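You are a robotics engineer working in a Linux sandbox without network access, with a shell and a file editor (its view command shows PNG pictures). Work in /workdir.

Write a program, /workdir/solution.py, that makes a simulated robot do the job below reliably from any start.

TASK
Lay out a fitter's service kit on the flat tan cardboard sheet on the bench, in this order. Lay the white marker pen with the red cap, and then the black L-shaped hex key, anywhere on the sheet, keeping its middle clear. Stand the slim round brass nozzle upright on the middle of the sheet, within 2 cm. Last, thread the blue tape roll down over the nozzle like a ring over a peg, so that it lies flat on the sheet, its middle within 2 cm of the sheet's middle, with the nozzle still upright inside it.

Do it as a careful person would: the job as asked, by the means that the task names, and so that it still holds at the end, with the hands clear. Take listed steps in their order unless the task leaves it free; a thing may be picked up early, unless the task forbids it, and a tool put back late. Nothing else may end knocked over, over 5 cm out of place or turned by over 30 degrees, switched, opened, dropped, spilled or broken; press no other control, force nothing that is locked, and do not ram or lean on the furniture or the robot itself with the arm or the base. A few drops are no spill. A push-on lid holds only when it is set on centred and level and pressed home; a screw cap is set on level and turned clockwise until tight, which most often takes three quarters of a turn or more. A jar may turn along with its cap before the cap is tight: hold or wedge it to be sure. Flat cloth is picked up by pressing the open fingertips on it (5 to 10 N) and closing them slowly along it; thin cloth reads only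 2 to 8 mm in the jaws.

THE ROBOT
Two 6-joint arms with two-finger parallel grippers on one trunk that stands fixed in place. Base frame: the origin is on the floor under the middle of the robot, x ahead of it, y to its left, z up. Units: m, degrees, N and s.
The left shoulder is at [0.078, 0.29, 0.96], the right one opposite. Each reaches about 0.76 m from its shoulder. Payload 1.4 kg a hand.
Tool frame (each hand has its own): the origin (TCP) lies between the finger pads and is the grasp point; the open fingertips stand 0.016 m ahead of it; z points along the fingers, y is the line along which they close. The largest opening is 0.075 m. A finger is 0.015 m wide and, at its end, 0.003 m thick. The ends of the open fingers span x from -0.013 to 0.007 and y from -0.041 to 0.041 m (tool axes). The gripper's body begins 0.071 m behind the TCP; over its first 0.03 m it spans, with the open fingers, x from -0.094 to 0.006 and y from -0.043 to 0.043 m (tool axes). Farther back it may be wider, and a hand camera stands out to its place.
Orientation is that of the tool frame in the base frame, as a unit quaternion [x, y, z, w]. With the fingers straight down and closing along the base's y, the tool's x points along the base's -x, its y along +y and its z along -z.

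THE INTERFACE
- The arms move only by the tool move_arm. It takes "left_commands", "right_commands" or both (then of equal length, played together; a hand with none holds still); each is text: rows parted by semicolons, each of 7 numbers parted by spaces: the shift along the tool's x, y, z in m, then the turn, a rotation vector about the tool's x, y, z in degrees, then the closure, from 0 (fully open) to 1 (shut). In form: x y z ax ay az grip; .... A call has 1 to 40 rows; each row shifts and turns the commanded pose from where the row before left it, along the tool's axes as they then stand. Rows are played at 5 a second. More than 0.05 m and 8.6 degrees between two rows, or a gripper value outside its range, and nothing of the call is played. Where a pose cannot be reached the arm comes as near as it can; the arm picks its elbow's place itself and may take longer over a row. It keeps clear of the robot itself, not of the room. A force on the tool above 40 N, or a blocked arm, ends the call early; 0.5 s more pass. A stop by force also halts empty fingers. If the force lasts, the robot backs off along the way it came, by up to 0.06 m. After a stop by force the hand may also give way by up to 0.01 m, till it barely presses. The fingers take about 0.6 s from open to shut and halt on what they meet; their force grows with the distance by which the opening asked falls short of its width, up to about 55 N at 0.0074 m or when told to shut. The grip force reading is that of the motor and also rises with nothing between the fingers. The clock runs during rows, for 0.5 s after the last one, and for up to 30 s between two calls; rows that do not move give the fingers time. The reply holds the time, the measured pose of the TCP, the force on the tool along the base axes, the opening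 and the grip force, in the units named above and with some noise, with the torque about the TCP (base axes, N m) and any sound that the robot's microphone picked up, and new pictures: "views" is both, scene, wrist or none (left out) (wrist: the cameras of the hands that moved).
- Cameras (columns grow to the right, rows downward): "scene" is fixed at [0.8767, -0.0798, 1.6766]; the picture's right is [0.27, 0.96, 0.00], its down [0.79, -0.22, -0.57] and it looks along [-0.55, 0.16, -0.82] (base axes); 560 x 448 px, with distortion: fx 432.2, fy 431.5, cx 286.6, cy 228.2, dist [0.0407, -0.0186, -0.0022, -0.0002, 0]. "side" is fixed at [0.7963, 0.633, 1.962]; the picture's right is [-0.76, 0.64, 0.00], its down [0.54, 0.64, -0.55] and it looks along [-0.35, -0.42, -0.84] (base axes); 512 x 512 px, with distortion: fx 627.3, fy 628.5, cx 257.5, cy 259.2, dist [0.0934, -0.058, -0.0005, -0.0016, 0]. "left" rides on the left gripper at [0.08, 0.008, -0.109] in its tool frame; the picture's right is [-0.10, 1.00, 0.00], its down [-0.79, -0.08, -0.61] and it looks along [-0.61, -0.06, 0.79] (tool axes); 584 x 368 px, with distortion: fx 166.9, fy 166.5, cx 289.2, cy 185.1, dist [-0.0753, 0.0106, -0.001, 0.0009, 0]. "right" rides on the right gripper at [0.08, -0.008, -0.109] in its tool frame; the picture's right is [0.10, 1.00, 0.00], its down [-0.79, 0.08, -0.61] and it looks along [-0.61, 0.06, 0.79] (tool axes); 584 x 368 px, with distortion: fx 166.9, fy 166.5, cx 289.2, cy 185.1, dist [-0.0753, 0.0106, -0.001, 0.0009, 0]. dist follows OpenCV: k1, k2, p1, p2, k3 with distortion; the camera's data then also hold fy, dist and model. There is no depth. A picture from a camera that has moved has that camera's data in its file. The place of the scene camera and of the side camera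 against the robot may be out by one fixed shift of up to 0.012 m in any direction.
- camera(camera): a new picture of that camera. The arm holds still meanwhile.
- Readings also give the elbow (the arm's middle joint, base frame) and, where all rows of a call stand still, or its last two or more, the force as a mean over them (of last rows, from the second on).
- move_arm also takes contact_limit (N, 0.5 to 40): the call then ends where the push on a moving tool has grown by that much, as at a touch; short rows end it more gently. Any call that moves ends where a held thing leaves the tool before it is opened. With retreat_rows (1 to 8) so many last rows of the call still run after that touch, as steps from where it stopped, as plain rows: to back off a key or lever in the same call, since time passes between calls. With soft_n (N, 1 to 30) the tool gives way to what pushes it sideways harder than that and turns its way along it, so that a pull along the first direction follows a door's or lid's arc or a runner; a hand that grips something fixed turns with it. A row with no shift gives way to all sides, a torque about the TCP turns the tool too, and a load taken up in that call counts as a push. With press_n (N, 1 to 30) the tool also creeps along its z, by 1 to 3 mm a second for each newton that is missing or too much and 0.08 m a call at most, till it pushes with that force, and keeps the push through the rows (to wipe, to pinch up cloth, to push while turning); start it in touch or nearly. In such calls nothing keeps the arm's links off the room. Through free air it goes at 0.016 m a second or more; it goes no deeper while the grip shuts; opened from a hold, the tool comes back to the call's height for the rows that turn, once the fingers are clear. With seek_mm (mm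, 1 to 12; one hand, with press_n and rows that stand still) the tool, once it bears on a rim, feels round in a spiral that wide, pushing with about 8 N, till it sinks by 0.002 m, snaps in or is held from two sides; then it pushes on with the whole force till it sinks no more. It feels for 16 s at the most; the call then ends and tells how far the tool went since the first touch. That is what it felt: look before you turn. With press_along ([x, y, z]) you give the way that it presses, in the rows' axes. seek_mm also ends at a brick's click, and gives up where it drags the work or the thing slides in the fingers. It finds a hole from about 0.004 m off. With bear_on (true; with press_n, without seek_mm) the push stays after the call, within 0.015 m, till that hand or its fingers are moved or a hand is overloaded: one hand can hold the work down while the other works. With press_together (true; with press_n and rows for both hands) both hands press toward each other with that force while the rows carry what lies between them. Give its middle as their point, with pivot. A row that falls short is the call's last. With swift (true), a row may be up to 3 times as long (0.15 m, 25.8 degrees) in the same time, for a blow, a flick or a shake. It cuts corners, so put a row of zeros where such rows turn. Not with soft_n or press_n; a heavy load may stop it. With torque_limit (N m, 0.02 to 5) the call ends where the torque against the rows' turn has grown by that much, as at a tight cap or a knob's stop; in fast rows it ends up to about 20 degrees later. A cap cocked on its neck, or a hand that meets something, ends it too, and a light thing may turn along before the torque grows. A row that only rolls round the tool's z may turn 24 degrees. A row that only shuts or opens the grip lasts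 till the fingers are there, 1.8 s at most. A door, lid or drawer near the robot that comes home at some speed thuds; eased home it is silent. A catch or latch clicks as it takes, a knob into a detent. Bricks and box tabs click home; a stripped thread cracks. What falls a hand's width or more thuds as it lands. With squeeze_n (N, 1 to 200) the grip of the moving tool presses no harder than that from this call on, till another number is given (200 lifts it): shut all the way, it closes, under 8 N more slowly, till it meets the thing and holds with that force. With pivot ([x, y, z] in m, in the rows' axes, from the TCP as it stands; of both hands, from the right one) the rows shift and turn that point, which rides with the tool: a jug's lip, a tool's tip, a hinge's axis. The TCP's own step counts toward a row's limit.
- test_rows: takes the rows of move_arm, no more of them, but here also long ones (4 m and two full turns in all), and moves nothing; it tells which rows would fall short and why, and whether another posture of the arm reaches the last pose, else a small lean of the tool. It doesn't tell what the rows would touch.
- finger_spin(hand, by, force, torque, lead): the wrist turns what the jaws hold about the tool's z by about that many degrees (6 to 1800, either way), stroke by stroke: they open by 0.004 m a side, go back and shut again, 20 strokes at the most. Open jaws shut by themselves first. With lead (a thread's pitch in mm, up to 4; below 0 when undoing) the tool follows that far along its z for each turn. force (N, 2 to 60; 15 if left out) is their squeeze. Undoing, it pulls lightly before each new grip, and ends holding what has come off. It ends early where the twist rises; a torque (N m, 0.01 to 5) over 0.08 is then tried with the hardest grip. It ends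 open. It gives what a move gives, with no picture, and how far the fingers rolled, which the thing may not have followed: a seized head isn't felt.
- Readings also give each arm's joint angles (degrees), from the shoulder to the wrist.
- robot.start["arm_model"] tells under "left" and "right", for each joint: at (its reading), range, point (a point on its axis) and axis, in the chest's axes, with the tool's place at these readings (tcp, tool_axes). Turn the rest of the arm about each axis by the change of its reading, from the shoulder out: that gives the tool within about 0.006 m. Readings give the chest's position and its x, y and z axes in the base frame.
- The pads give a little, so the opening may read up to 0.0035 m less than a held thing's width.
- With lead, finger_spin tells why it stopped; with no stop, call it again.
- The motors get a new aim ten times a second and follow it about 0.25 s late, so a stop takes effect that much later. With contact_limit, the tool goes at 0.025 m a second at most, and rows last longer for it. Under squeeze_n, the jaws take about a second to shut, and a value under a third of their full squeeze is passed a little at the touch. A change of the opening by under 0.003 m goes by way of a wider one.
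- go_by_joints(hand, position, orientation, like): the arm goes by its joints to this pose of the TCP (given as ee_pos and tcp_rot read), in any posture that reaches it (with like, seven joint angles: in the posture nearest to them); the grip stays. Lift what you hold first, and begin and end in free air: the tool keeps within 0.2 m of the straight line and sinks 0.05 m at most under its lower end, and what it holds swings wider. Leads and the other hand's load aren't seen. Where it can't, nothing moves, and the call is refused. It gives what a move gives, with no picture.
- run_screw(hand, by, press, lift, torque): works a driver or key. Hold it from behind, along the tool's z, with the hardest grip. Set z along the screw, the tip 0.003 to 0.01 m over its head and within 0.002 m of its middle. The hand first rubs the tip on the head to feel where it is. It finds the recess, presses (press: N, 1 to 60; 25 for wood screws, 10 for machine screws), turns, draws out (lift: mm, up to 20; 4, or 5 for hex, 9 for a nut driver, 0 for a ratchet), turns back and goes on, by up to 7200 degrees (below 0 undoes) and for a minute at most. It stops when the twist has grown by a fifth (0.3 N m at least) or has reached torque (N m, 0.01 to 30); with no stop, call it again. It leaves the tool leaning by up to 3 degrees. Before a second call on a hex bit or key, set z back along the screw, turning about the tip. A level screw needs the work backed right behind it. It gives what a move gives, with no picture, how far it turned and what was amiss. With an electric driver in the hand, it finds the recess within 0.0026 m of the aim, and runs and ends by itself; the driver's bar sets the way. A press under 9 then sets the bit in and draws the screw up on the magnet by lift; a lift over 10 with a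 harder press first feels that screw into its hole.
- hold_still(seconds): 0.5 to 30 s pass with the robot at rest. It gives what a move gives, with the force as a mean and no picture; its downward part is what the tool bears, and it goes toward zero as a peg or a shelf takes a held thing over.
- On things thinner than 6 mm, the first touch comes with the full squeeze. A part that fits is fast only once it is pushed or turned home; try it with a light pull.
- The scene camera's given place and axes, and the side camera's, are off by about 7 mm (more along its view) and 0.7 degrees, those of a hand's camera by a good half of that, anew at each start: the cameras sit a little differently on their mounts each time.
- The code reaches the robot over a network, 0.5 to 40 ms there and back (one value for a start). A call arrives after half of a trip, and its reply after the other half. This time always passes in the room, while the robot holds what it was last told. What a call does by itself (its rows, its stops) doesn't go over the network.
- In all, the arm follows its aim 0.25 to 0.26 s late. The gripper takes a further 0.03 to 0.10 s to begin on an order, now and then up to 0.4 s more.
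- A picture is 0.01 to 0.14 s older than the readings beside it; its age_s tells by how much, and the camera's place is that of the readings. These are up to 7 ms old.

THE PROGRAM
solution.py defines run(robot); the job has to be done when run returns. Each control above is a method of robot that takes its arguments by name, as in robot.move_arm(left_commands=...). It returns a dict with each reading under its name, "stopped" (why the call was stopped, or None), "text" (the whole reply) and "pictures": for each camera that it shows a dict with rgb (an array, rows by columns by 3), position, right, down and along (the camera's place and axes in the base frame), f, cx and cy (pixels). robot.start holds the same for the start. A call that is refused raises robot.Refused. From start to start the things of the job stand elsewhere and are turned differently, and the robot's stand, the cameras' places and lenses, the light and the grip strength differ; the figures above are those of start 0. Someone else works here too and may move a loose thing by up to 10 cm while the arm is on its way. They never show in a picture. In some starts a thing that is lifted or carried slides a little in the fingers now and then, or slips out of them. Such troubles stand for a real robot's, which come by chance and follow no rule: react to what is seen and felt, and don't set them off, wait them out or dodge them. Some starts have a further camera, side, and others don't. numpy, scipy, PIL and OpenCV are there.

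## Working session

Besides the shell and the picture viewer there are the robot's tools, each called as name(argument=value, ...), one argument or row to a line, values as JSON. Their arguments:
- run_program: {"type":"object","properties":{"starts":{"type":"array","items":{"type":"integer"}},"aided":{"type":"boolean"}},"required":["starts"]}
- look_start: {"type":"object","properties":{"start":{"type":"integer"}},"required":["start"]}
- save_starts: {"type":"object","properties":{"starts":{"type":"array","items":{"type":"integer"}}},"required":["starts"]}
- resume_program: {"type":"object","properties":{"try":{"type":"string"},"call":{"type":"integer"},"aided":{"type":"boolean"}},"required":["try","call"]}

Start 0 reads:
time_s: 0.0
left_ee_pos: [0.2982, 0.1464, 1.0125]
left_tcp_rot: [0.003, 1.0, -0.004, -0.001]
left_contact_force: [0.4, 1.0, 0.4]
left_wrist_torque: [-0.01, -0.01, -0.02]
left_finger_gap: 0.075
left_finger_force: 0.0
left_joint angles: [28.4, 11.2, 0.0, 85.0, 83.8, 89.6, 28.0]
left_elbow: [0.123, 0.2671, 1.2177]
right_ee_pos: [0.3132, -0.1151, 0.9667]
right_tcp_rot: [-0.002, 1.0, 0.001, 0.002]
right_contact_force: [0.8, 0.4, -0.1]
right_wrist_torque: [-0.01, -0.01, -0.01]
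right_finger_gap: 0.0749
right_finger_force: 0.0
right_joint angles: [31.9, 17.0, 0.0, 88.0, 74.8, 90.1, 31.7]
right_elbow: [0.1415, -0.2504, 1.2153]
chest position: [0.0001, 0.0, 0.9601]
chest axes: [[1.0, -0.0002, 0.0], [0.0002, 1.0, 0.0], [0.0, 0.0, 1.0]]
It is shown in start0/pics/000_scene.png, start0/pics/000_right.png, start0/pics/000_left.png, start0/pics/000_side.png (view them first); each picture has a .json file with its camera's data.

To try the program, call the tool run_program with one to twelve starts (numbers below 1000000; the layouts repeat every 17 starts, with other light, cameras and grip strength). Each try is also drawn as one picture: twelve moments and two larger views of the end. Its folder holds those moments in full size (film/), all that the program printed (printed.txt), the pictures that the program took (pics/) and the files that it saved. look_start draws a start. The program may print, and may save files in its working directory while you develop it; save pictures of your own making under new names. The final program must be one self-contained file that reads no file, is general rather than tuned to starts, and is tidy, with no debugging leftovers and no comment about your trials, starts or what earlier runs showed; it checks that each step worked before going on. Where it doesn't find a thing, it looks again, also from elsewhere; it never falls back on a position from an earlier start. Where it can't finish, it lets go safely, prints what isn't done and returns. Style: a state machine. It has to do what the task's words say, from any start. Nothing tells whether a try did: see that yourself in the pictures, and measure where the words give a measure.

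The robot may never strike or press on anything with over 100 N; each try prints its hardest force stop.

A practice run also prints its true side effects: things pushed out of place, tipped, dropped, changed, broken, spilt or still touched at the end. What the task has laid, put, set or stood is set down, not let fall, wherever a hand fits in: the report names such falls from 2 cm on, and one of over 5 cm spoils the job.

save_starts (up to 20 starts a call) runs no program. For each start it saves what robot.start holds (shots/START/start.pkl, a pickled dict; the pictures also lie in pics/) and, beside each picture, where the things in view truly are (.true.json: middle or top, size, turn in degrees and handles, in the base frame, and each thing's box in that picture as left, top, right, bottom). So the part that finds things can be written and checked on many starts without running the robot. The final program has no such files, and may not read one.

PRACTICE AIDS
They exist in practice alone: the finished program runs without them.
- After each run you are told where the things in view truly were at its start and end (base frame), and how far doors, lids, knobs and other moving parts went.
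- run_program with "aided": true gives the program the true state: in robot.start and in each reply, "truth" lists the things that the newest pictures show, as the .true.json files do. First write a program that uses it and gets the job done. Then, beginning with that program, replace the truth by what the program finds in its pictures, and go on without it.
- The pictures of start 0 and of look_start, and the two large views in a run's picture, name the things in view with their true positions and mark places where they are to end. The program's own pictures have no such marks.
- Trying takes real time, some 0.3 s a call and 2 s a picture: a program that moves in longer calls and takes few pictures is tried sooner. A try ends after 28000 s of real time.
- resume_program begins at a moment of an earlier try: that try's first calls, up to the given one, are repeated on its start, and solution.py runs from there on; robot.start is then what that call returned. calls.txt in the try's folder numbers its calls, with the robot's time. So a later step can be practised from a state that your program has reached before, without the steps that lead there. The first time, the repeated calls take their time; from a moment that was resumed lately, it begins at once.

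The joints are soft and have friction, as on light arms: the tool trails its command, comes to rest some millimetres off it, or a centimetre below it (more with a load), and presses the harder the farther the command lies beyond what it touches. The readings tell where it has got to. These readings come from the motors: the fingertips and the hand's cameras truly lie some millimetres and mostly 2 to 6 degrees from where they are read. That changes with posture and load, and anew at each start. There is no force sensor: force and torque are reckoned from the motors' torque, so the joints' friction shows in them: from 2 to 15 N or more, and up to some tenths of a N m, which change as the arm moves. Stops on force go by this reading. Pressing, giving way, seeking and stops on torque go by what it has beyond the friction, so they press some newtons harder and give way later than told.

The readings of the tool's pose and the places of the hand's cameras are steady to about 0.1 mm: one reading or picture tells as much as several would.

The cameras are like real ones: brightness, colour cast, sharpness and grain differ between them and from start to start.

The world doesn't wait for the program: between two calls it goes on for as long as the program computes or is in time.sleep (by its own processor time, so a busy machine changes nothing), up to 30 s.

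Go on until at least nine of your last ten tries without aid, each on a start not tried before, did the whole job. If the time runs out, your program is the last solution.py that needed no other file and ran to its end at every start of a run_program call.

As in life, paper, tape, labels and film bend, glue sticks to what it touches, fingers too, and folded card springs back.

```bash
cd /workdir && ls -laR . | head -50 && cat start0/pics/*.json && nproc && free -g && python3 -V && pip list 2>/dev/null
```

```text
.:
total 16
drwxr-xr-x  4 agent agent 4096 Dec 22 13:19 .
drwxr-xr-x 22 root  root  4096 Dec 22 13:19 ..
drwxr-xr-x  2 agent agent 4096 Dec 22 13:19 pics
drwxr-xr-x  3 agent agent 4096 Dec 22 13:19 start0

./pics:
total 8
drwxr-xr-x 2 agent agent 4096 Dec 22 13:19 .
drwxr-xr-x 4 agent agent 4096 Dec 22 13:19 ..

./start0:
total 12
drwxr-xr-x 3 agent agent 4096 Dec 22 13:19 .
drwxr-xr-x 4 agent agent 4096 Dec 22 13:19 ..
drwxr-xr-x 2 agent agent 4096 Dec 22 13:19 pics

./start0/pics:
total 1388
drwxr-xr-x 2 agent agent   4096 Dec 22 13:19 .
drwxr-xr-x 3 agent agent   4096 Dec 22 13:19 ..
-rw-r--r-- 1 agent agent    275 Jan  1  1970 000_left.json
-rw-r--r-- 1 agent agent 319233 Jan  1  1970 000_left.png
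-rw-r--r-- 1 agent agent    274 Jan  1  1970 000_right.json
-rw-r--r-- 1 agent agent 313784 Jan  1  1970 000_right.png
-rw-r--r-- 1 agent agent    277 Jan  1  1970 000_scene.json
-rw-r--r-- 1 agent agent 354523 Jan  1  1970 000_scene.png
-rw-r--r-- 1 agent agent    275 Jan  1  1970 000_side.json
-rw-r--r-- 1 agent agent 401606 Jan  1  1970 000_side.png
{"position": [0.2185, 0.1555, 1.1217], "right": [0.1036, 0.9946, -0.0064], "down": [0.7872, -0.078, 0.6118], "along": [0.608, -0.0684, -0.791], "f": 166.9, "cx": 289.2, "cy": 185.1, "fy": 166.5, "dist": [-0.0753, 0.0106, -0.001, 0.0009, 0], "model": "radial", "age_s": 0.049}{"position": [0.233, -0.1236, 1.0753], "right": [-0.1008, 0.9949, 0.001], "down": [0.7837, 0.0788, 0.6162], "along": [0.613, 0.0628, -0.7876], "f": 166.9, "cx": 289.2, "cy": 185.1, "fy": 166.5, "dist": [-0.0753, 0.0106, -0.001, 0.0009, 0], "model": "radial", "age_s": 0.044}{"position": [0.8767, -0.0798, 1.6766], "right": [0.2708, 0.9626, 0.0], "down": [0.7889, -0.2219, -0.573], "along": [-0.5516, 0.1552, -0.8196], "f": 432.2, "cx": 286.6, "cy": 228.2, "fy": 431.5, "dist": [0.0407, -0.0186, -0.0022, -0.0002, 0], "model": "radial", "age_s": 0.031}{"position": [0.7963, 0.633, 1.962], "right": [-0.7649, 0.6441, 0.0], "down": [0.5386, 0.6397, -0.5484], "along": [-0.3532, -0.4195, -0.8362], "f": 627.3, "cx": 257.5, "cy": 259.2, "fy": 628.5, "dist": [0.0934, -0.058, -0.0005, -0.0016, 0], "model": "radial", "age_s": 0.034}2
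               total        used        free      shared  buff/cache   available
Mem:               3           0           3           0           0           3
Swap:              0           0           0
Python 3.13.15
```

View /workdir/start0/pics/000_scene.png

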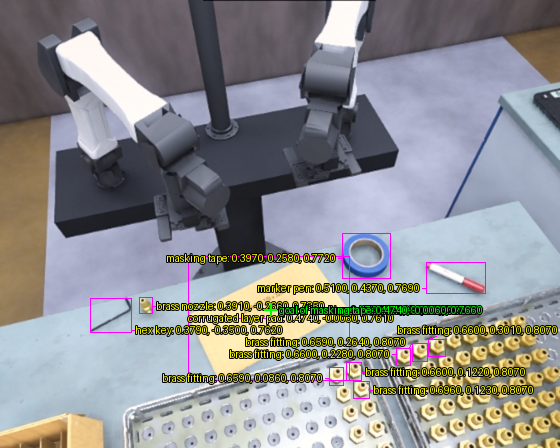

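View /workdir/start0/pics/000_right.png

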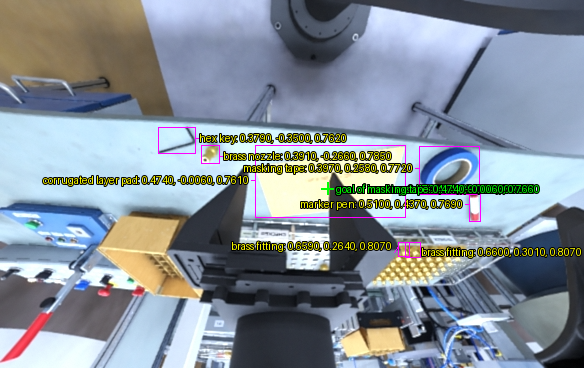

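View /workdir/start0/pics/000_left.png

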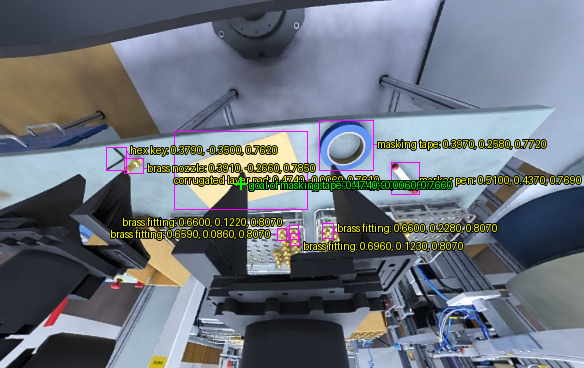

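View /workdir/start0/pics/000_side.png

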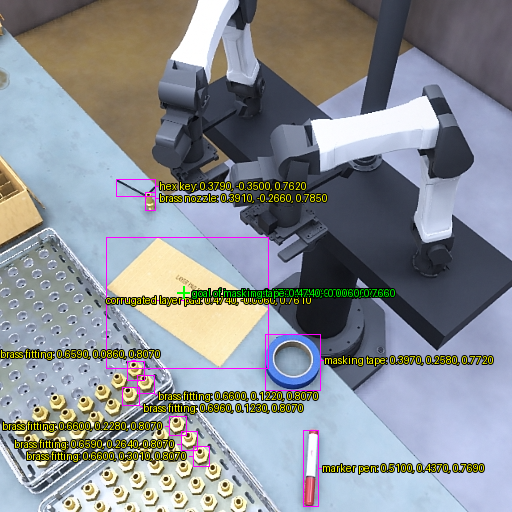

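save_starts(
  starts=[0,1,2,3,4,5,6,7,8,9,10,11,12,13,14,15,16,17,18,19],
)

```text
shots/0: start.pkl, pics/000_scene.true.json, pics/000_right.true.json, pics/000_left.true.json, pics/000_side.true.json
shots/1: start.pkl, pics/000_scene.true.json, pics/000_right.true.json, pics/000_left.true.json, pics/000_side.true.json
shots/2: start.pkl, pics/000_scene.true.json, pics/000_right.true.json, pics/000_left.true.json, pics/000_side.true.json
shots/3: start.pkl, pics/000_scene.true.json, pics/000_right.true.json, pics/000_left.true.json, pics/000_side.true.json
shots/4: start.pkl, pics/000_scene.true.json, pics/000_right.true.json, pics/000_left.true.json, pics/000_side.true.json
shots/5: start.pkl, pics/000_scene.true.json, pics/000_right.true.json, pics/000_left.true.json, pics/000_side.true.json
shots/6: start.pkl, pics/000_scene.true.json, pics/000_right.true.json, pics/000_left.true.json, pics/000_side.true.json
shots/7: start.pkl, pics/000_scene.true.json, pics/000_right.true.json, pics/000_left.true.json, pics/000_side.true.json
shots/8: start.pkl, pics/000_scene.true.json, pics/000_right.true.json, pics/000_left.true.json, pics/000_side.true.json
shots/9: start.pkl, pics/000_scene.true.json, pics/000_right.true.json, pics/000_left.true.json, pics/000_side.true.json
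shots/10: start.pkl, pics/000_scene.true.json, pics/000_right.true.json, pics/000_left.true.json, pics/000_side.true.json
shots/11: start.pkl, pics/000_scene.true.json, pics/000_right.true.json, pics/000_left.true.json, pics/000_side.true.json
shots/12: start.pkl, pics/000_scene.true.json, pics/000_right.true.json, pics/000_left.true.json, pics/000_side.true.json
shots/13: start.pkl, pics/000_scene.true.json, pics/000_right.true.json, pics/000_left.true.json, pics/000_side.true.json
shots/14: start.pkl, pics/000_scene.true.json, pics/000_right.true.json, pics/000_left.true.json, pics/000_side.true.json
shots/15: start.pkl, pics/000_scene.true.json, pics/000_right.true.json, pics/000_left.true.json, pics/000_side.true.json
shots/16: start.pkl, pics/000_scene.true.json, pics/000_right.true.json, pics/000_left.true.json, pics/000_side.true.json
shots/17: start.pkl, pics/000_scene.true.json, pics/000_right.true.json, pics/000_left.true.json, pics/000_side.true.json
shots/18: start.pkl, pics/000_scene.true.json, pics/000_right.true.json, pics/000_left.true.json, pics/000_side.true.json
shots/19: start.pkl, pics/000_scene.true.json, pics/000_right.true.json, pics/000_left.true.json, pics/000_side.true.json
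```

```bash
cd /workdir && ls -R shots/0 shots/1 && cat shots/0/pics/000_scene.true.json && python3 -c "
import pickle,numpy as np
s=pickle.load(open('shots/0/start.pkl','rb'))
for k,v in s.items():
    if k=='pictures':
        for c,p in v.items():
            print(c,{a:(b if a!='rgb' else b.shape) for a,b in p.items()})
    else: print(k,repr(v))
"; python3 -c "import cv2,scipy,numpy,PIL;print(cv2.__version__,scipy.__version__,numpy.__version__,PIL.__version__)"; python3 -c "import matplotlib"; python3 -c "import mujoco"
```

```text
shots/0:
pics
start.pkl

shots/0/pics:
000_left.json
000_left.png
000_left.true.json
000_right.json
000_right.png
000_right.true.json
000_scene.json
000_scene.png
000_scene.true.json
000_side.json
000_side.png
000_side.true.json

shots/1:
pics
start.pkl

shots/1/pics:
000_left.json
000_left.png
000_left.true.json
000_right.json
000_right.png
000_right.true.json
000_scene.json
000_scene.png
000_scene.true.json
000_side.json
000_side.png
000_side.true.json
{"time_s": 0.0, "things": [{"name": "marker pen", "centre": [0.51, 0.437, 0.769], "size": [0.135, 0.02, 0.018], "yaw": 44.0, "tilt": 0, "foot_top_z": [0.76, 0.778], "box": [426, 262, 485, 293]}, {"name": "corrugated layer pad", "centre": [0.474, -0.006, 0.761], "size": [0.17, 0.32, 0.003], "yaw": -166.0, "tilt": 0, "foot_top_z": [0.76, 0.763], "box": [188, 256, 349, 380]}, {"name": "hex key", "centre": [0.379, -0.35, 0.762], "size": [0.095, 0.036, 0.005], "yaw": 108.0, "tilt": 0, "foot_top_z": [0.76, 0.765], "handles": [[0.396, -0.355, 0.762]], "box": [90, 298, 131, 332]}, {"name": "brass nozzle", "centre": [0.391, -0.266, 0.785], "size": [0.022, 0.022, 0.05], "yaw": -83.0, "tilt": 0, "foot_top_z": [0.76, 0.81], "box": [139, 297, 152, 313]}, {"name": "masking tape", "centre": [0.397, 0.258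, 0.772], "size": [0.112, 0.112, 0.025], "yaw": -6.0, "tilt": 0, "foot_top_z": [0.76, 0.785], "box": [342, 233, 390, 278]}, {"name": "brass fitting", "centre": [0.66, 0.122, 0.807], "size": [0.03, 0.026, 0.05], "yaw": -26.0, "tilt": 0, "foot_top_z": [0.782, 0.832], "box": [346, 362, 361, 380]}, {"name": "brass fitting", "centre": [0.659, 0.086, 0.807], "size": [0.03, 0.026, 0.05], "yaw": -139.0, "tilt": 0, "foot_top_z": [0.782, 0.832], "box": [329, 367, 343, 385]}, {"name": "brass fitting", "centre": [0.66, 0.228, 0.807], "size": [0.03, 0.026, 0.05], "yaw": 157.0, "tilt": 0, "foot_top_z": [0.782, 0.832], "box": [396, 348, 410, 365]}, {"name": "brass fitting", "centre": [0.659, 0.264, 0.807], "size": [0.03, 0.026, 0.05], "yaw": -80.0, "tilt": 0, "foot_top_z": [0.782, 0.832], "box": [412, 343, 427, 361]}, {"name": "brass fitting", "centre": [0.66, 0.301, 0.807], "size": [0.03, 0.026, 0.05], "yaw": 157.0, "tilt": 0, "foot_top_z": [0.782, 0.832], "box": [428, 339, 445, 356]}, {"name": "brass fitting", "centre": [0.696, 0.123, 0.807], "size": [0.03, 0.026, 0.05], "yaw": -150.0, "tilt": 0, "foot_top_z": [0.782, 0.832], "box": [353, 381, 369, 398]}]}stopped None
text 'time_s: 0.0\nleft_ee_pos: [0.2982, 0.1464, 1.0125]\nleft_tcp_rot: [0.003, 1.0, -0.004, -0.001]\nleft_contact_force: [0.4, 1.0, 0.4]\nleft_wrist_torque: [-0.01, -0.01, -0.02]\nleft_finger_gap: 0.075\nleft_finger_force: 0.0\nleft_joint angles: [28.4, 11.2, 0.0, 85.0, 83.8, 89.6, 28.0]\nleft_elbow: [0.123, 0.2671, 1.2177]\nright_ee_pos: [0.3132, -0.1151, 0.9667]\nright_tcp_rot: [-0.002, 1.0, 0.001, 0.002]\nright_contact_force: [0.8, 0.4, -0.1]\nright_wrist_torque: [-0.01, -0.01, -0.01]\nright_finger_gap: 0.0749\nright_finger_force: 0.0\nright_joint angles: [31.9, 17.0, 0.0, 88.0, 74.8, 90.1, 31.7]\nright_elbow: [0.1415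, -0.2504, 1.2153]\nchest position: [0.0001, 0.0, 0.9601]\nchest axes: [[1.0, -0.0002, 0.0], [0.0002, 1.0, 0.0], [0.0, 0.0, 1.0]]'
time_s 0.0
left_ee_pos [0.2982, 0.1464, 1.0125]
left_tcp_rot [0.003, 1.0, -0.004, -0.001]
left_contact_force [0.4, 1.0, 0.4]
left_wrist_torque [-0.01, -0.01, -0.02]
left_finger_gap 0.075
left_finger_force 0.0
left_joint angles [28.4, 11.2, 0.0, 85.0, 83.8, 89.6, 28.0]
left_elbow [0.123, 0.2671, 1.2177]
right_ee_pos [0.3132, -0.1151, 0.9667]
right_tcp_rot [-0.002, 1.0, 0.001, 0.002]
right_contact_force [0.8, 0.4, -0.1]
right_wrist_torque [-0.01, -0.01, -0.01]
right_finger_gap 0.0749
right_finger_force 0.0
right_joint angles [31.9, 17.0, 0.0, 88.0, 74.8, 90.1, 31.7]
right_elbow [0.1415, -0.2504, 1.2153]
chest position [0.0001, 0.0, 0.9601]
chest axes [[1.0, -0.0002, 0.0], [0.0002, 1.0, 0.0], [0.0, 0.0, 1.0]]
scene {'position': array([ 0.8767, -0.0798,  1.6766]), 'right': array([0.2708, 0.9626, 0.    ]), 'down': array([ 0.7889, -0.2219, -0.573 ]), 'along': array([-0.5516,  0.1552, -0.8196]), 'f': 432.2, 'cx': 286.6, 'cy': 228.2, 'fy': 431.5, 'dist': array([ 0.0407, -0.0186, -0.0022, -0.0002,  0.    ]), 'model': 'radial', 'age_s': 0.031, 'rgb': (448, 560, 3)}
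right {'position': array([ 0.233 , -0.1236,  1.0753]), 'right': array([-0.1008,  0.9949,  0.001 ]), 'down': array([0.7837, 0.0788, 0.6162]), 'along': array([ 0.613 ,  0.0628, -0.7876]), 'f': 166.9, 'cx': 289.2, 'cy': 185.1, 'fy': 166.5, 'dist': array([-0.0753,  0.0106, -0.001 ,  0.0009,  0.    ]), 'model': 'radial', 'age_s': 0.044, 'rgb': (368, 584, 3)}
left {'position': array([0.2185, 0.1555, 1.1217]), 'right': array([ 0.1036,  0.9946, -0.0064]), 'down': array([ 0.7872, -0.078 ,  0.6118]), 'along': array([ 0.608 , -0.0684, -0.791 ]), 'f': 166.9, 'cx': 289.2, 'cy': 185.1, 'fy': 166.5, 'dist': array([-0.0753,  0.0106, -0.001 ,  0.0009,  0.    ]), 'model': 'radial', 'age_s': 0.049, 'rgb': (368, 584, 3)}
side {'position': array([0.7963, 0.633 , 1.962 ]), 'right': array([-0.7649,  0.6441,  0.    ]), 'down': array([ 0.5386,  0.6397, -0.5484]), 'along': array([-0.3532, -0.4195, -0.8362]), 'f': 627.3, 'cx': 257.5, 'cy': 259.2, 'fy': 628.5, 'dist': array([ 0.0934, -0.058 , -0.0005, -0.0016,  0.    ]), 'model': 'radial', 'age_s': 0.034, 'rgb': (512, 512, 3)}
arm_model {'left': {'at': [28.37, 11.17, 0.0, 84.96, 83.8, 89.59, 28.04], 'range': [[-148.0, 173.0], [-88.0, 118.0], [0.0, 0.0], [2.0, 175.0], [-88.0, 88.0], [2.0, 178.0], [-118.0, 118.0]], 'point': [[0.06, 0.3, -0.0409], [0.0776, 0.2905, 0.0], [0.0776, 0.2905, 0.0], [0.1226, 0.2662, 0.259], [0.3426, 0.1474, 0.2925], [0.3774, 0.1286, 0.2185], [0.3426, 0.1471, 0.1832]], 'axis': [[0.0, 0.0, -1.0], [0.4752, 0.8799, 0.0], [0.0, 0.0, 0.0], [0.4752, 0.8799, 0.0], [0.4752, 0.8799, 0.0], [0.8799, -0.4752, 0.0012], [0.0024, 0.0069, 1.0]], 'slides': [False, False, False, False, False, False, False], 'tcp': [0.2983, 0.1465, 0.0523], 'tool_axes': [[-1.0, 0.0059, 0.0023], [0.0058, 1.0, -0.007], [-0.0024, -0.0069, -1.0]]}, 'right': {'at':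 [31.92, 16.97, 0.0, 88.03, 74.79, 90.06, 31.71], 'range': [[-148.0, 173.0], [-88.0, 118.0], [0.0, 0.0], [2.0, 175.0], [-88.0, 88.0], [2.0, 178.0], [-118.0, 118.0]], 'point': [[0.06, -0.3, -0.0409], [0.077, -0.2894, 0.0], [0.077, -0.2894, 0.0], [0.1424, -0.2487, 0.2525], [0.3564, -0.1153, 0.247], [0.3902, -0.0943, 0.1732], [0.3568, -0.1152, 0.1377]], 'axis': [[0.0, 0.0, 1.0], [-0.5288, 0.8488, 0.0], [0.0, 0.0, 0.0], [-0.5288, 0.8488, 0.0], [-0.5288, 0.8488, 0.0], [-0.8488, -0.5288, -0.0037], [0.0037, 0.0011, -1.0]], 'slides': [False, False, False, False, False, False, False], 'tcp': [0.3133, -0.1152, 0.0066], 'tool_axes': [[-1.0, -0.0038, -0.0037], [-0.0038, 1.0, 0.0011], [0.0037, 0.0011, -1.0]]}}
4.12.0 1.16.1 2.3.5 12.3.0Traceback (most recent call last):
  File "<string>", line 1, in <module>
    import matplotlib
ModuleNotFoundError: No module named 'matplotlib'
```

```bash
cd /workdir && cat > lst.py <<'E'
import json,glob,pickle,sys
for s in map(int,sys.argv[1:]):
    th={}
    for f in sorted(glob.glob(f'shots/{s}/pics/*.true.json')):
        for t in json.load(open(f))['things']:
            if t['name']!='brass fitting': th[t['name']]=t
    st=pickle.load(open(f'shots/{s}/start.pkl','rb'))
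    print('==',s,list(st['pictures']),st['chest position'],st['chest axes'][0],st['left_ee_pos'],st['right_ee_pos'],st['pictures']['scene']['position'],st['pictures']['scene']['f'],st['pictures']['scene']['rgb'].shape,st['pictures']['left']['f'],st['pictures']['left']['rgb'].shape)
    for n in sorted(th):
        t=th[n];print('   ',n[:12].ljust(12),t['centre'],t['size'],t['yaw'],t['tilt'],t['foot_top_z'],t.get('handles',''))
E
python3 lst.py $(seq 0 19)
```

```text
== 0 ['scene', 'right', 'left', 'side'] [0.0001, 0.0, 0.9601] [1.0, -0.0002, 0.0] [0.2982, 0.1464, 1.0125] [0.3132, -0.1151, 0.9667] [ 0.8767 -0.0798  1.6766] 432.2 (448, 560, 3) 166.9 (368, 584, 3)
    brass nozzle [0.391, -0.266, 0.785] [0.022, 0.022, 0.05] -83.0 0 [0.76, 0.81] 
    corrugated l [0.474, -0.006, 0.761] [0.17, 0.32, 0.003] -166.0 0 [0.76, 0.763] 
    hex key      [0.379, -0.35, 0.762] [0.095, 0.036, 0.005] 108.0 0 [0.76, 0.765] [[0.396, -0.355, 0.762]]
    marker pen   [0.51, 0.437, 0.769] [0.135, 0.02, 0.018] 44.0 0 [0.76, 0.778] 
    masking tape [0.397, 0.258, 0.772] [0.112, 0.112, 0.025] -6.0 0 [0.76, 0.785] 
== 1 ['scene', 'right', 'left', 'side'] [0.0, 0.0, 0.96] [1.0, -0.0002, 0.0] [0.3045, 0.1356, 0.9668] [0.3121, -0.1141, 0.9665] [1.0437 0.1175 1.4368] 446.3 (448, 560, 3) 166.9 (368, 584, 3)
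    brass nozzle [0.478, -0.229, 0.785] [0.022, 0.022, 0.05] -24.0 0 [0.76, 0.81] 
    corrugated l [0.42, 0.0, 0.761] [0.17, 0.32, 0.003] 0.0 0 [0.76, 0.763] 
    hex key      [0.46, -0.319, 0.762] [0.095, 0.036, 0.005] 19.0 0 [0.76, 0.765] [[0.456, -0.336, 0.762]]
    marker pen   [0.388, 0.386, 0.769] [0.135, 0.02, 0.018] 12.0 0 [0.76, 0.778] 
    masking tape [0.367, 0.243, 0.772] [0.112, 0.112, 0.025] 82.0 0 [0.76, 0.785] 
== 2 ['scene', 'right', 'left', 'side'] [0.0002, 0.0001, 0.9601] [1.0, -0.0002, 0.0] [0.3402, 0.1973, 0.966] [0.3211, -0.0949, 0.9667] [1.0205 0.0997 1.6197] 415.5 (448, 560, 3) 166.9 (368, 584, 3)
    brass nozzle [0.455, -0.232, 0.785] [0.022, 0.022, 0.05] -44.0 0 [0.76, 0.81] 
    corrugated l [0.498, 0.005, 0.761] [0.17, 0.32, 0.003] -1.0 0 [0.76, 0.763] 
    hex key      [0.434, -0.407, 0.762] [0.095, 0.036, 0.005] -152.0 0 [0.76, 0.765] [[0.435, -0.389, 0.762]]
    marker pen   [0.472, 0.461, 0.769] [0.135, 0.02, 0.018] 155.0 0 [0.76, 0.778] 
    masking tape [0.449, 0.333, 0.772] [0.112, 0.112, 0.025] -179.0 0 [0.76, 0.785] 
== 3 ['scene', 'right', 'left', 'side'] [-0.0001, -0.0, 0.96] [1.0, -0.0002, 0.0] [0.2904, 0.421, 0.9635] [0.2825, -0.1762, 1.0176] [1.0303 0.395  1.4264] 464.5 (448, 560, 3) 166.9 (368, 584, 3)
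    brass nozzle [0.378, -0.303, 0.785] [0.022, 0.022, 0.05] 90.0 0 [0.76, 0.81] 
    corrugated l [0.442, -0.105, 0.761] [0.17, 0.32, 0.003] 169.0 0 [0.76, 0.763] 
    hex key      [0.439, -0.483, 0.762] [0.095, 0.036, 0.005] -151.0 0 [0.76, 0.765] [[0.44, -0.465, 0.762]]
    marker pen   [0.506, 0.283, 0.769] [0.135, 0.02, 0.018] 1.0 0 [0.76, 0.778] 
    masking tape [0.485, 0.158, 0.772] [0.112, 0.112, 0.025] -87.0 0 [0.76, 0.785] 
== 4 ['scene', 'right', 'left', 'side'] [-0.0001, -0.0, 0.96] [1.0, -0.0002, 0.0] [0.2828, 0.4331, 1.0043] [0.3317, -0.2144, 0.9669] [ 0.8821 -0.4758  1.6619] 446.7 (448, 560, 3) 166.9 (368, 584, 3)
    brass nozzle [0.544, -0.301, 0.785] [0.022, 0.022, 0.05] -71.0 0 [0.76, 0.81] 
    corrugated l [0.524, -0.104, 0.761] [0.17, 0.32, 0.003] 174.0 0 [0.76, 0.763] 
    hex key      [0.594, -0.447, 0.762] [0.095, 0.036, 0.005] 43.0 0 [0.76, 0.765] [[0.597, -0.465, 0.762]]
    marker pen   [0.482, 0.318, 0.769] [0.135, 0.02, 0.018] -131.0 0 [0.76, 0.778] 
    masking tape [0.511, 0.168, 0.772] [0.112, 0.112, 0.025] -168.0 0 [0.76, 0.785] 
== 5 ['scene', 'right', 'left', 'side'] [-0.0, -0.0001, 0.96] [1.0, -0.0002, 0.0] [0.2638, 0.4608, 0.9652] [0.304, -0.1345, 0.996] [ 1.0501 -0.0321  1.489 ] 439.7 (448, 560, 3) 166.9 (368, 584, 3)
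    brass nozzle [0.353, -0.234, 0.785] [0.022, 0.022, 0.05] -61.0 0 [0.76, 0.81] 
    corrugated l [0.422, -0.039, 0.761] [0.17, 0.32, 0.003] 5.0 0 [0.76, 0.763] 
    hex key      [0.361, -0.371, 0.762] [0.095, 0.036, 0.005] -58.0 0 [0.76, 0.765] [[0.343, -0.371, 0.762]]
    marker pen   [0.376, 0.429, 0.769] [0.135, 0.02, 0.018] -82.0 0 [0.76, 0.778] 
    masking tape [0.351, 0.217, 0.772] [0.112, 0.112, 0.025] 84.0 0 [0.76, 0.785] 
== 6 ['scene', 'right', 'left', 'side'] [0.0, 0.0001, 0.96] [1.0, -0.0002, 0.0] [0.2858, 0.4342, 0.9664] [0.3708, -0.2263, 0.9663] [1.0405 0.2704 1.5047] 417.5 (448, 560, 3) 166.9 (368, 584, 3)Traceback (most recent call last):
  File "/workdir/lst.py", line 10, in <module>
    t=th[n];print('   ',n[:12].ljust(12),t['centre'],t['size'],t['yaw'],t['tilt'],t['foot_top_z'],t.get('handles',''))
                                                     ~^^^^^^^^
KeyError: 'size'
```

```bash
cd /workdir && mkdir -p v && cat > mont.py <<'E'
import sys,cv2,numpy as np,pickle
def mont(ims,cols,out,size=None):
    if size is None: size=(max(i.shape[1] for i in ims),max(i.shape[0] for i in ims))
    rows=(len(ims)+cols-1)//cols
    M=np.zeros((rows*size[1],cols*size[0],3),np.uint8)
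    for k,i in enumerate(ims):
        r,c=divmod(k,cols)
        M[r*size[1]:r*size[1]+i.shape[0],c*size[0]:c*size[0]+i.shape[1]]=i
    cv2.imwrite(out,M[...,::-1])
if __name__=='__main__':
    cam=sys.argv[1]; ims=[]
    for s in sys.argv[3:]:
        st=pickle.load(open(f'shots/{s}/start.pkl','rb'))
        im=st['pictures'][cam]['rgb'].copy()
        cv2.putText(im,s,(5,20),0,0.7,(255,0,0),2); ims.append(im)
    mont(ims,3,sys.argv[2])
E
python3 mont.py scene v/a.png 0 1 2 3 4 5 6 7 8; python3 mont.py scene v/b.png 9 10 11 12 13 14 15 16 17
```

```text
(no output)
```

```bash
cd /workdir && sed -i "s/if t\['name'\]!='brass fitting': th/if t['name']!='brass fitting' and ('size' in t or t['name'] not in th): th/; s/t\['size'\],t\['yaw'\],t\['tilt'\],t\['foot_top_z'\]/t.get('size'),t.get('yaw'),t.get('tilt'),t.get('foot_top_z')/" lst.py && python3 lst.py $(seq 6 19); grep -ho '{"name": "brass nozzle[^}]*}' shots/6/pics/*.true.json
```

```text
== 6 ['scene', 'right', 'left', 'side'] [0.0, 0.0001, 0.96] [1.0, -0.0002, 0.0] [0.2858, 0.4342, 0.9664] [0.3708, -0.2263, 0.9663] [1.0405 0.2704 1.5047] 417.5 (448, 560, 3) 166.9 (368, 584, 3)
    bench carton [0.604, -0.525, 0.84] None None None None [[0.598, -0.525, 0.812]]
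    brass nozzle [0.527, -0.403, 0.785] [0.022, 0.022, 0.05] -161.0 0 [0.76, 0.81] 
    corrugated l [0.447, -0.096, 0.761] [0.17, 0.32, 0.003] -174.0 0 [0.76, 0.763] 
    hex key      [0.433, -0.326, 0.762] [0.095, 0.036, 0.005] 135.0 0 [0.76, 0.765] [[0.45, -0.322, 0.762]]
    marker pen   [0.577, 0.276, 0.769] [0.135, 0.02, 0.018] -100.0 0 [0.76, 0.778] 
    masking tape [0.451, 0.173, 0.772] [0.112, 0.112, 0.025] -78.0 0 [0.76, 0.785] 
== 7 ['scene', 'right', 'left', 'side'] [-0.0001, 0.0001, 0.9599] [1.0, -0.0002, 0.0] [0.3053, 0.1295, 1.0074] [0.3462, -0.1892, 0.9663] [ 1.0962 -0.1039  1.4077] 431.5 (448, 560, 3) 166.9 (368, 584, 3)
    bench carton [0.604, -0.425, 0.84] None None None None [[0.598, -0.425, 0.812]]
    brass nozzle [0.592, -0.317, 0.785] [0.022, 0.022, 0.05] 0.0 0 [0.76, 0.81] 
    corrugated l [0.47, 0.0, 0.761] [0.17, 0.32, 0.003] 0.0 0 [0.76, 0.763] 
    hex key      [0.378, -0.298, 0.762] [0.095, 0.036, 0.005] -113.0 0 [0.76, 0.765] [[0.368, -0.283, 0.762]]
    marker pen   [0.524, 0.36, 0.769] [0.135, 0.02, 0.018] -120.0 0 [0.76, 0.778] 
    masking tape [0.403, 0.25, 0.772] [0.112, 0.112, 0.025] 173.0 0 [0.76, 0.785] 
== 8 ['scene', 'right', 'left', 'side'] [0.0001, -0.0002, 0.9599] [1.0, -0.0002, 0.0] [0.248, 0.4757, 0.965] [0.3237, -0.0861, 0.9667] [ 0.7444 -0.3099  1.6145] 480.7 (448, 560, 3) 166.9 (368, 584, 3)
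    brass nozzle [0.336, -0.193, 0.785] [0.022, 0.022, 0.05] -125.0 0 [0.76, 0.81] 
    corrugated l [0.42, 0.0, 0.761] [0.17, 0.32, 0.003] 0.0 0 [0.76, 0.763] 
    hex key      [0.374, -0.312, 0.762] [0.095, 0.036, 0.005] -124.0 0 [0.76, 0.765] [[0.367, -0.296, 0.762]]
    marker pen   [0.362, 0.406, 0.769] [0.135, 0.02, 0.018] -51.0 0 [0.76, 0.778] 
    masking tape [0.418, 0.242, 0.772] [0.112, 0.112, 0.025] 88.0 0 [0.76, 0.785] 
== 9 ['scene', 'right', 'left', 'side'] [-0.0001, -0.0, 0.96] [1.0, -0.0002, 0.0] [0.3493, 0.1842, 0.9667] [0.2577, -0.0857, 0.9956] [0.9526 0.1884 1.6507] 429.8 (448, 560, 3) 166.9 (368, 584, 3)
    brass nozzle [0.595, -0.325, 0.785] [0.022, 0.022, 0.05] -139.0 0 [0.76, 0.81] 
    corrugated l [0.475, -0.008, 0.761] [0.17, 0.32, 0.003] -14.0 0 [0.76, 0.763] 
    hex key      [0.466, -0.369, 0.762] [0.095, 0.036, 0.005] 97.0 0 [0.76, 0.765] [[0.482, -0.377, 0.762]]
    marker pen   [0.517, 0.416, 0.769] [0.135, 0.02, 0.018] 123.0 0 [0.76, 0.778] 
    masking tape [0.448, 0.243, 0.772] [0.112, 0.112, 0.025] -96.0 0 [0.76, 0.785] 
== 10 ['scene', 'right', 'left', 'side'] [0.0, 0.0001, 0.9599] [1.0, -0.0002, 0.0] [0.2914, 0.413, 0.9635] [0.3129, -0.2404, 1.0192] [0.8564 0.5206 1.4982] 412.9 (448, 560, 3) 166.9 (368, 584, 3)
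    brass nozzle [0.504, -0.412, 0.785] [0.022, 0.022, 0.05] 26.0 0 [0.76, 0.81] 
    corrugated l [0.459, -0.121, 0.761] [0.17, 0.32, 0.003] -179.0 0 [0.76, 0.763] 
    hex key      [0.421, -0.477, 0.762] [0.095, 0.036, 0.005] -99.0 0 [0.76, 0.765] [[0.408, -0.465, 0.762]]
    marker pen   [0.338, 0.372, 0.769] [0.135, 0.02, 0.018] 76.0 0 [0.76, 0.778] 
    masking tape [0.445, 0.155, 0.772] [0.112, 0.112, 0.025] 175.0 0 [0.76, 0.785] 
== 11 ['scene', 'right', 'left', 'side'] [0.0001, 0.0, 0.96] [1.0, -0.0002, 0.0] [0.267, 0.4541, 0.997] [0.2969, -0.1496, 0.9662] [1.0703 0.2178 1.495 ] 463.9 (448, 560, 3) 166.9 (368, 584, 3)
    brass nozzle [0.52, -0.238, 0.785] [0.022, 0.022, 0.05] -153.0 0 [0.76, 0.81] 
    corrugated l [0.47, -0.05, 0.761] [0.17, 0.32, 0.003] 0.0 0 [0.76, 0.763] 
    hex key      [0.498, -0.337, 0.762] [0.095, 0.036, 0.005] -158.0 0 [0.76, 0.765] [[0.501, -0.32, 0.762]]
    marker pen   [0.445, 0.335, 0.769] [0.135, 0.02, 0.018] 166.0 0 [0.76, 0.778] 
    masking tape [0.45, 0.2, 0.772] [0.112, 0.112, 0.025] -90.0 0 [0.76, 0.785] 
== 12 ['scene', 'right', 'left', 'side'] [-0.0001, -0.0001, 0.96] [1.0, -0.0002, 0.0] [0.2839, 0.4373, 0.964] [0.3345, -0.209, 0.9665] [ 1.0237 -0.0883  1.5216] 406.8 (448, 560, 3) 166.9 (368, 584, 3)
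    bench carton [0.554, -0.475, 0.84] None None None None [[0.548, -0.475, 0.812]]
    brass nozzle [0.502, -0.375, 0.785] [0.022, 0.022, 0.05] 125.0 0 [0.76, 0.81] 
    corrugated l [0.42, -0.05, 0.761] [0.17, 0.32, 0.003] 0.0 0 [0.76, 0.763] 
    hex key      [0.378, -0.425, 0.762] [0.095, 0.036, 0.005] 1.0 0 [0.76, 0.765] [[0.369, -0.44, 0.762]]
    marker pen   [0.394, 0.419, 0.769] [0.135, 0.02, 0.018] 125.0 0 [0.76, 0.778] 
    masking tape [0.334, 0.171, 0.772] [0.112, 0.112, 0.025] 92.0 0 [0.76, 0.785] 
== 13 ['scene', 'right', 'left', 'side'] [0.0001, -0.0, 0.96] [1.0, -0.0002, 0.0] [0.2474, 0.4807, 0.9646] [0.3124, -0.1157, 0.967] [ 0.8417 -0.1285  1.6531] 444.1 (448, 560, 3) 166.9 (368, 584, 3)
    bench carton [0.604, -0.425, 0.84] None None None None [[0.598, -0.425, 0.812]]
    brass nozzle [0.543, -0.279, 0.785] [0.022, 0.022, 0.05] 179.0 0 [0.76, 0.81] 
    corrugated l [0.442, -0.019, 0.761] [0.17, 0.32, 0.003] -2.0 0 [0.76, 0.763] 
    hex key      [0.385, -0.257, 0.762] [0.095, 0.036, 0.005] 49.0 0 [0.76, 0.765] [[0.39, -0.274, 0.762]]
    marker pen   [0.42, 0.486, 0.769] [0.135, 0.02, 0.018] 124.0 0 [0.76, 0.778] 
    masking tape [0.392, 0.262, 0.772] [0.112, 0.112, 0.025] -101.0 0 [0.76, 0.785] 
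== 14 ['scene', 'right', 'left', 'side'] [0.0, 0.0001, 0.96] [1.0, -0.0002, 0.0] [0.2975, 0.1508, 0.9664] [0.3024, -0.1388, 0.9667] [ 0.7023 -0.661   1.4845] 401.3 (448, 560, 3) 166.9 (368, 584, 3)
    brass nozzle [0.509, -0.3, 0.785] [0.022, 0.022, 0.05] -95.0 0 [0.76, 0.81] 
    corrugated l [0.459, -0.085, 0.761] [0.17, 0.32, 0.003] 21.0 0 [0.76, 0.763] 
    hex key      [0.493, -0.384, 0.762] [0.095, 0.036, 0.005] 155.0 0 [0.76, 0.765] [[0.508, -0.374, 0.762]]
    marker pen   [0.412, 0.447, 0.769] [0.135, 0.02, 0.018] 71.0 0 [0.76, 0.778] 
    masking tape [0.465, 0.221, 0.772] [0.112, 0.112, 0.025] 4.0 0 [0.76, 0.785] 
== 15 ['scene', 'right', 'left', 'side'] [0.0, -0.0, 0.96] [1.0, -0.0002, 0.0] [0.2876, 0.4297, 0.9648] [0.3362, -0.2053, 0.9664] [ 0.7334 -0.5755  1.5787] 402.6 (448, 560, 3) 166.9 (368, 584, 3)
    bench carton [0.604, -0.525, 0.84] None None None None [[0.598, -0.525, 0.812]]
    brass nozzle [0.581, -0.425, 0.785] [0.022, 0.022, 0.05] -136.0 0 [0.76, 0.81] 
    corrugated l [0.496, -0.105, 0.761] [0.17, 0.32, 0.003] 3.0 0 [0.76, 0.763] 
    hex key      [0.472, -0.354, 0.762] [0.095, 0.036, 0.005] -156.0 0 [0.76, 0.765] [[0.474, -0.336, 0.762]]
    marker pen   [0.543, 0.307, 0.769] [0.135, 0.02, 0.018] 80.0 0 [0.76, 0.778] 
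    masking tape [0.489, 0.136, 0.772] [0.112, 0.112, 0.025] 86.0 0 [0.76, 0.785] 
== 16 ['scene', 'right', 'left', 'side'] [0.0001, -0.0, 0.9599] [1.0, -0.0002, 0.0] [0.2859, 0.4295, 0.9897] [0.3165, -0.2341, 1.0191] [ 0.4971 -0.5422  1.6661] 396.7 (448, 560, 3) 166.9 (368, 584, 3)
    brass nozzle [0.629, -0.401, 0.785] [0.022, 0.022, 0.05] 86.0 0 [0.76, 0.81] 
    corrugated l [0.52, -0.1, 0.761] [0.17, 0.32, 0.003] 0.0 0 [0.76, 0.763] 
    hex key      [0.469, -0.332, 0.762] [0.095, 0.036, 0.005] -130.0 0 [0.76, 0.765] [[0.463, -0.315, 0.762]]
    marker pen   [0.51, 0.274, 0.769] [0.135, 0.02, 0.018] 159.0 0 [0.76, 0.778] 
    masking tape [0.48, 0.148, 0.772] [0.112, 0.112, 0.025] -169.0 0 [0.76, 0.785] 
== 17 ['scene', 'right', 'left', 'side'] [-0.0002, -0.0001, 0.96] [1.0, -0.0002, 0.0] [0.2562, 0.4718, 0.9646] [0.3016, -0.1414, 0.9963] [ 0.6921 -0.7839  1.8252] 580.4 (448, 560, 3) 166.9 (368, 584, 3)
    brass nozzle [0.391, -0.266, 0.785] [0.022, 0.022, 0.05] -83.0 0 [0.76, 0.81] 
    corrugated l [0.474, -0.006, 0.761] [0.17, 0.32, 0.003] -166.0 0 [0.76, 0.763] 
    hex key      [0.379, -0.35, 0.762] [0.095, 0.036, 0.005] 108.0 0 [0.76, 0.765] [[0.396, -0.355, 0.762]]
    marker pen   [0.51, 0.437, 0.769] [0.135, 0.02, 0.018] 44.0 0 [0.76, 0.778] 
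    masking tape [0.397, 0.258, 0.772] [0.112, 0.112, 0.025] -6.0 0 [0.76, 0.785] 
== 18 ['scene', 'right', 'left', 'side'] [0.0001, 0.0, 0.9601] [1.0, -0.0002, 0.0] [0.3024, 0.1414, 0.967] [0.2475, -0.109, 1.0156] [1.0872 0.1678 1.3535] 455.0 (448, 560, 3) 166.9 (368, 584, 3)
    brass nozzle [0.478, -0.229, 0.785] [0.022, 0.022, 0.05] -24.0 0 [0.76, 0.81] 
    corrugated l [0.42, 0.0, 0.761] [0.17, 0.32, 0.003] 0.0 0 [0.76, 0.763] 
    hex key      [0.46, -0.319, 0.762] [0.095, 0.036, 0.005] 19.0 0 [0.76, 0.765] [[0.456, -0.336, 0.762]]
    marker pen   [0.388, 0.386, 0.769] [0.135, 0.02, 0.018] 12.0 0 [0.76, 0.778] 
    masking tape [0.367, 0.243, 0.772] [0.112, 0.112, 0.025] 82.0 0 [0.76, 0.785] 
== 19 ['scene', 'right', 'left', 'side'] [0.0001, -0.0001, 0.9602] [1.0, -0.0002, 0.0] [0.2508, 0.477, 0.9635] [0.264, -0.0743, 0.9932] [0.9121 0.2276 1.6841] 438.7 (448, 560, 3) 166.9 (368, 584, 3)
    brass nozzle [0.455, -0.232, 0.785] [0.022, 0.022, 0.05] -44.0 0 [0.76, 0.81] 
    corrugated l [0.498, 0.005, 0.761] [0.17, 0.32, 0.003] -1.0 0 [0.76, 0.763] 
    hex key      [0.434, -0.407, 0.762] [0.095, 0.036, 0.005] -152.0 0 [0.76, 0.765] [[0.435, -0.389, 0.762]]
    marker pen   [0.472, 0.461, 0.769] [0.135, 0.02, 0.018] 155.0 0 [0.76, 0.778] 
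    masking tape [0.449, 0.333, 0.772] [0.112, 0.112, 0.025] -179.0 0 [0.76, 0.785] 
{"name": "brass nozzle", "centre": [0.527, -0.403, 0.785], "size": [0.022, 0.022, 0.05], "yaw": -161.0, "tilt": 0, "foot_top_z": [0.76, 0.81], "box": [17, 213, 43, 230]}
{"name": "brass nozzle", "centre": [0.527, -0.403, 0.785], "size": [0.022, 0.022, 0.05], "yaw": -161.0, "tilt": 0, "foot_top_z": [0.76, 0.81], "box": [189, 175, 205, 193]}
{"name": "brass nozzle", "centre": [0.527, -0.403, 0.785], "size": [0.022, 0.022, 0.05], "yaw": -161.0, "tilt": 0, "foot_top_z": [0.76, 0.81], "box": [101, 223, 114, 243]}
{"name": "brass nozzle", "centre": [0.527, -0.403, 0.785], "size": [0.022, 0.022, 0.05], "yaw": -161.0, "tilt": 0, "foot_top_z": [0.76, 0.81], "box": [144, 409, 159, 431]}
```

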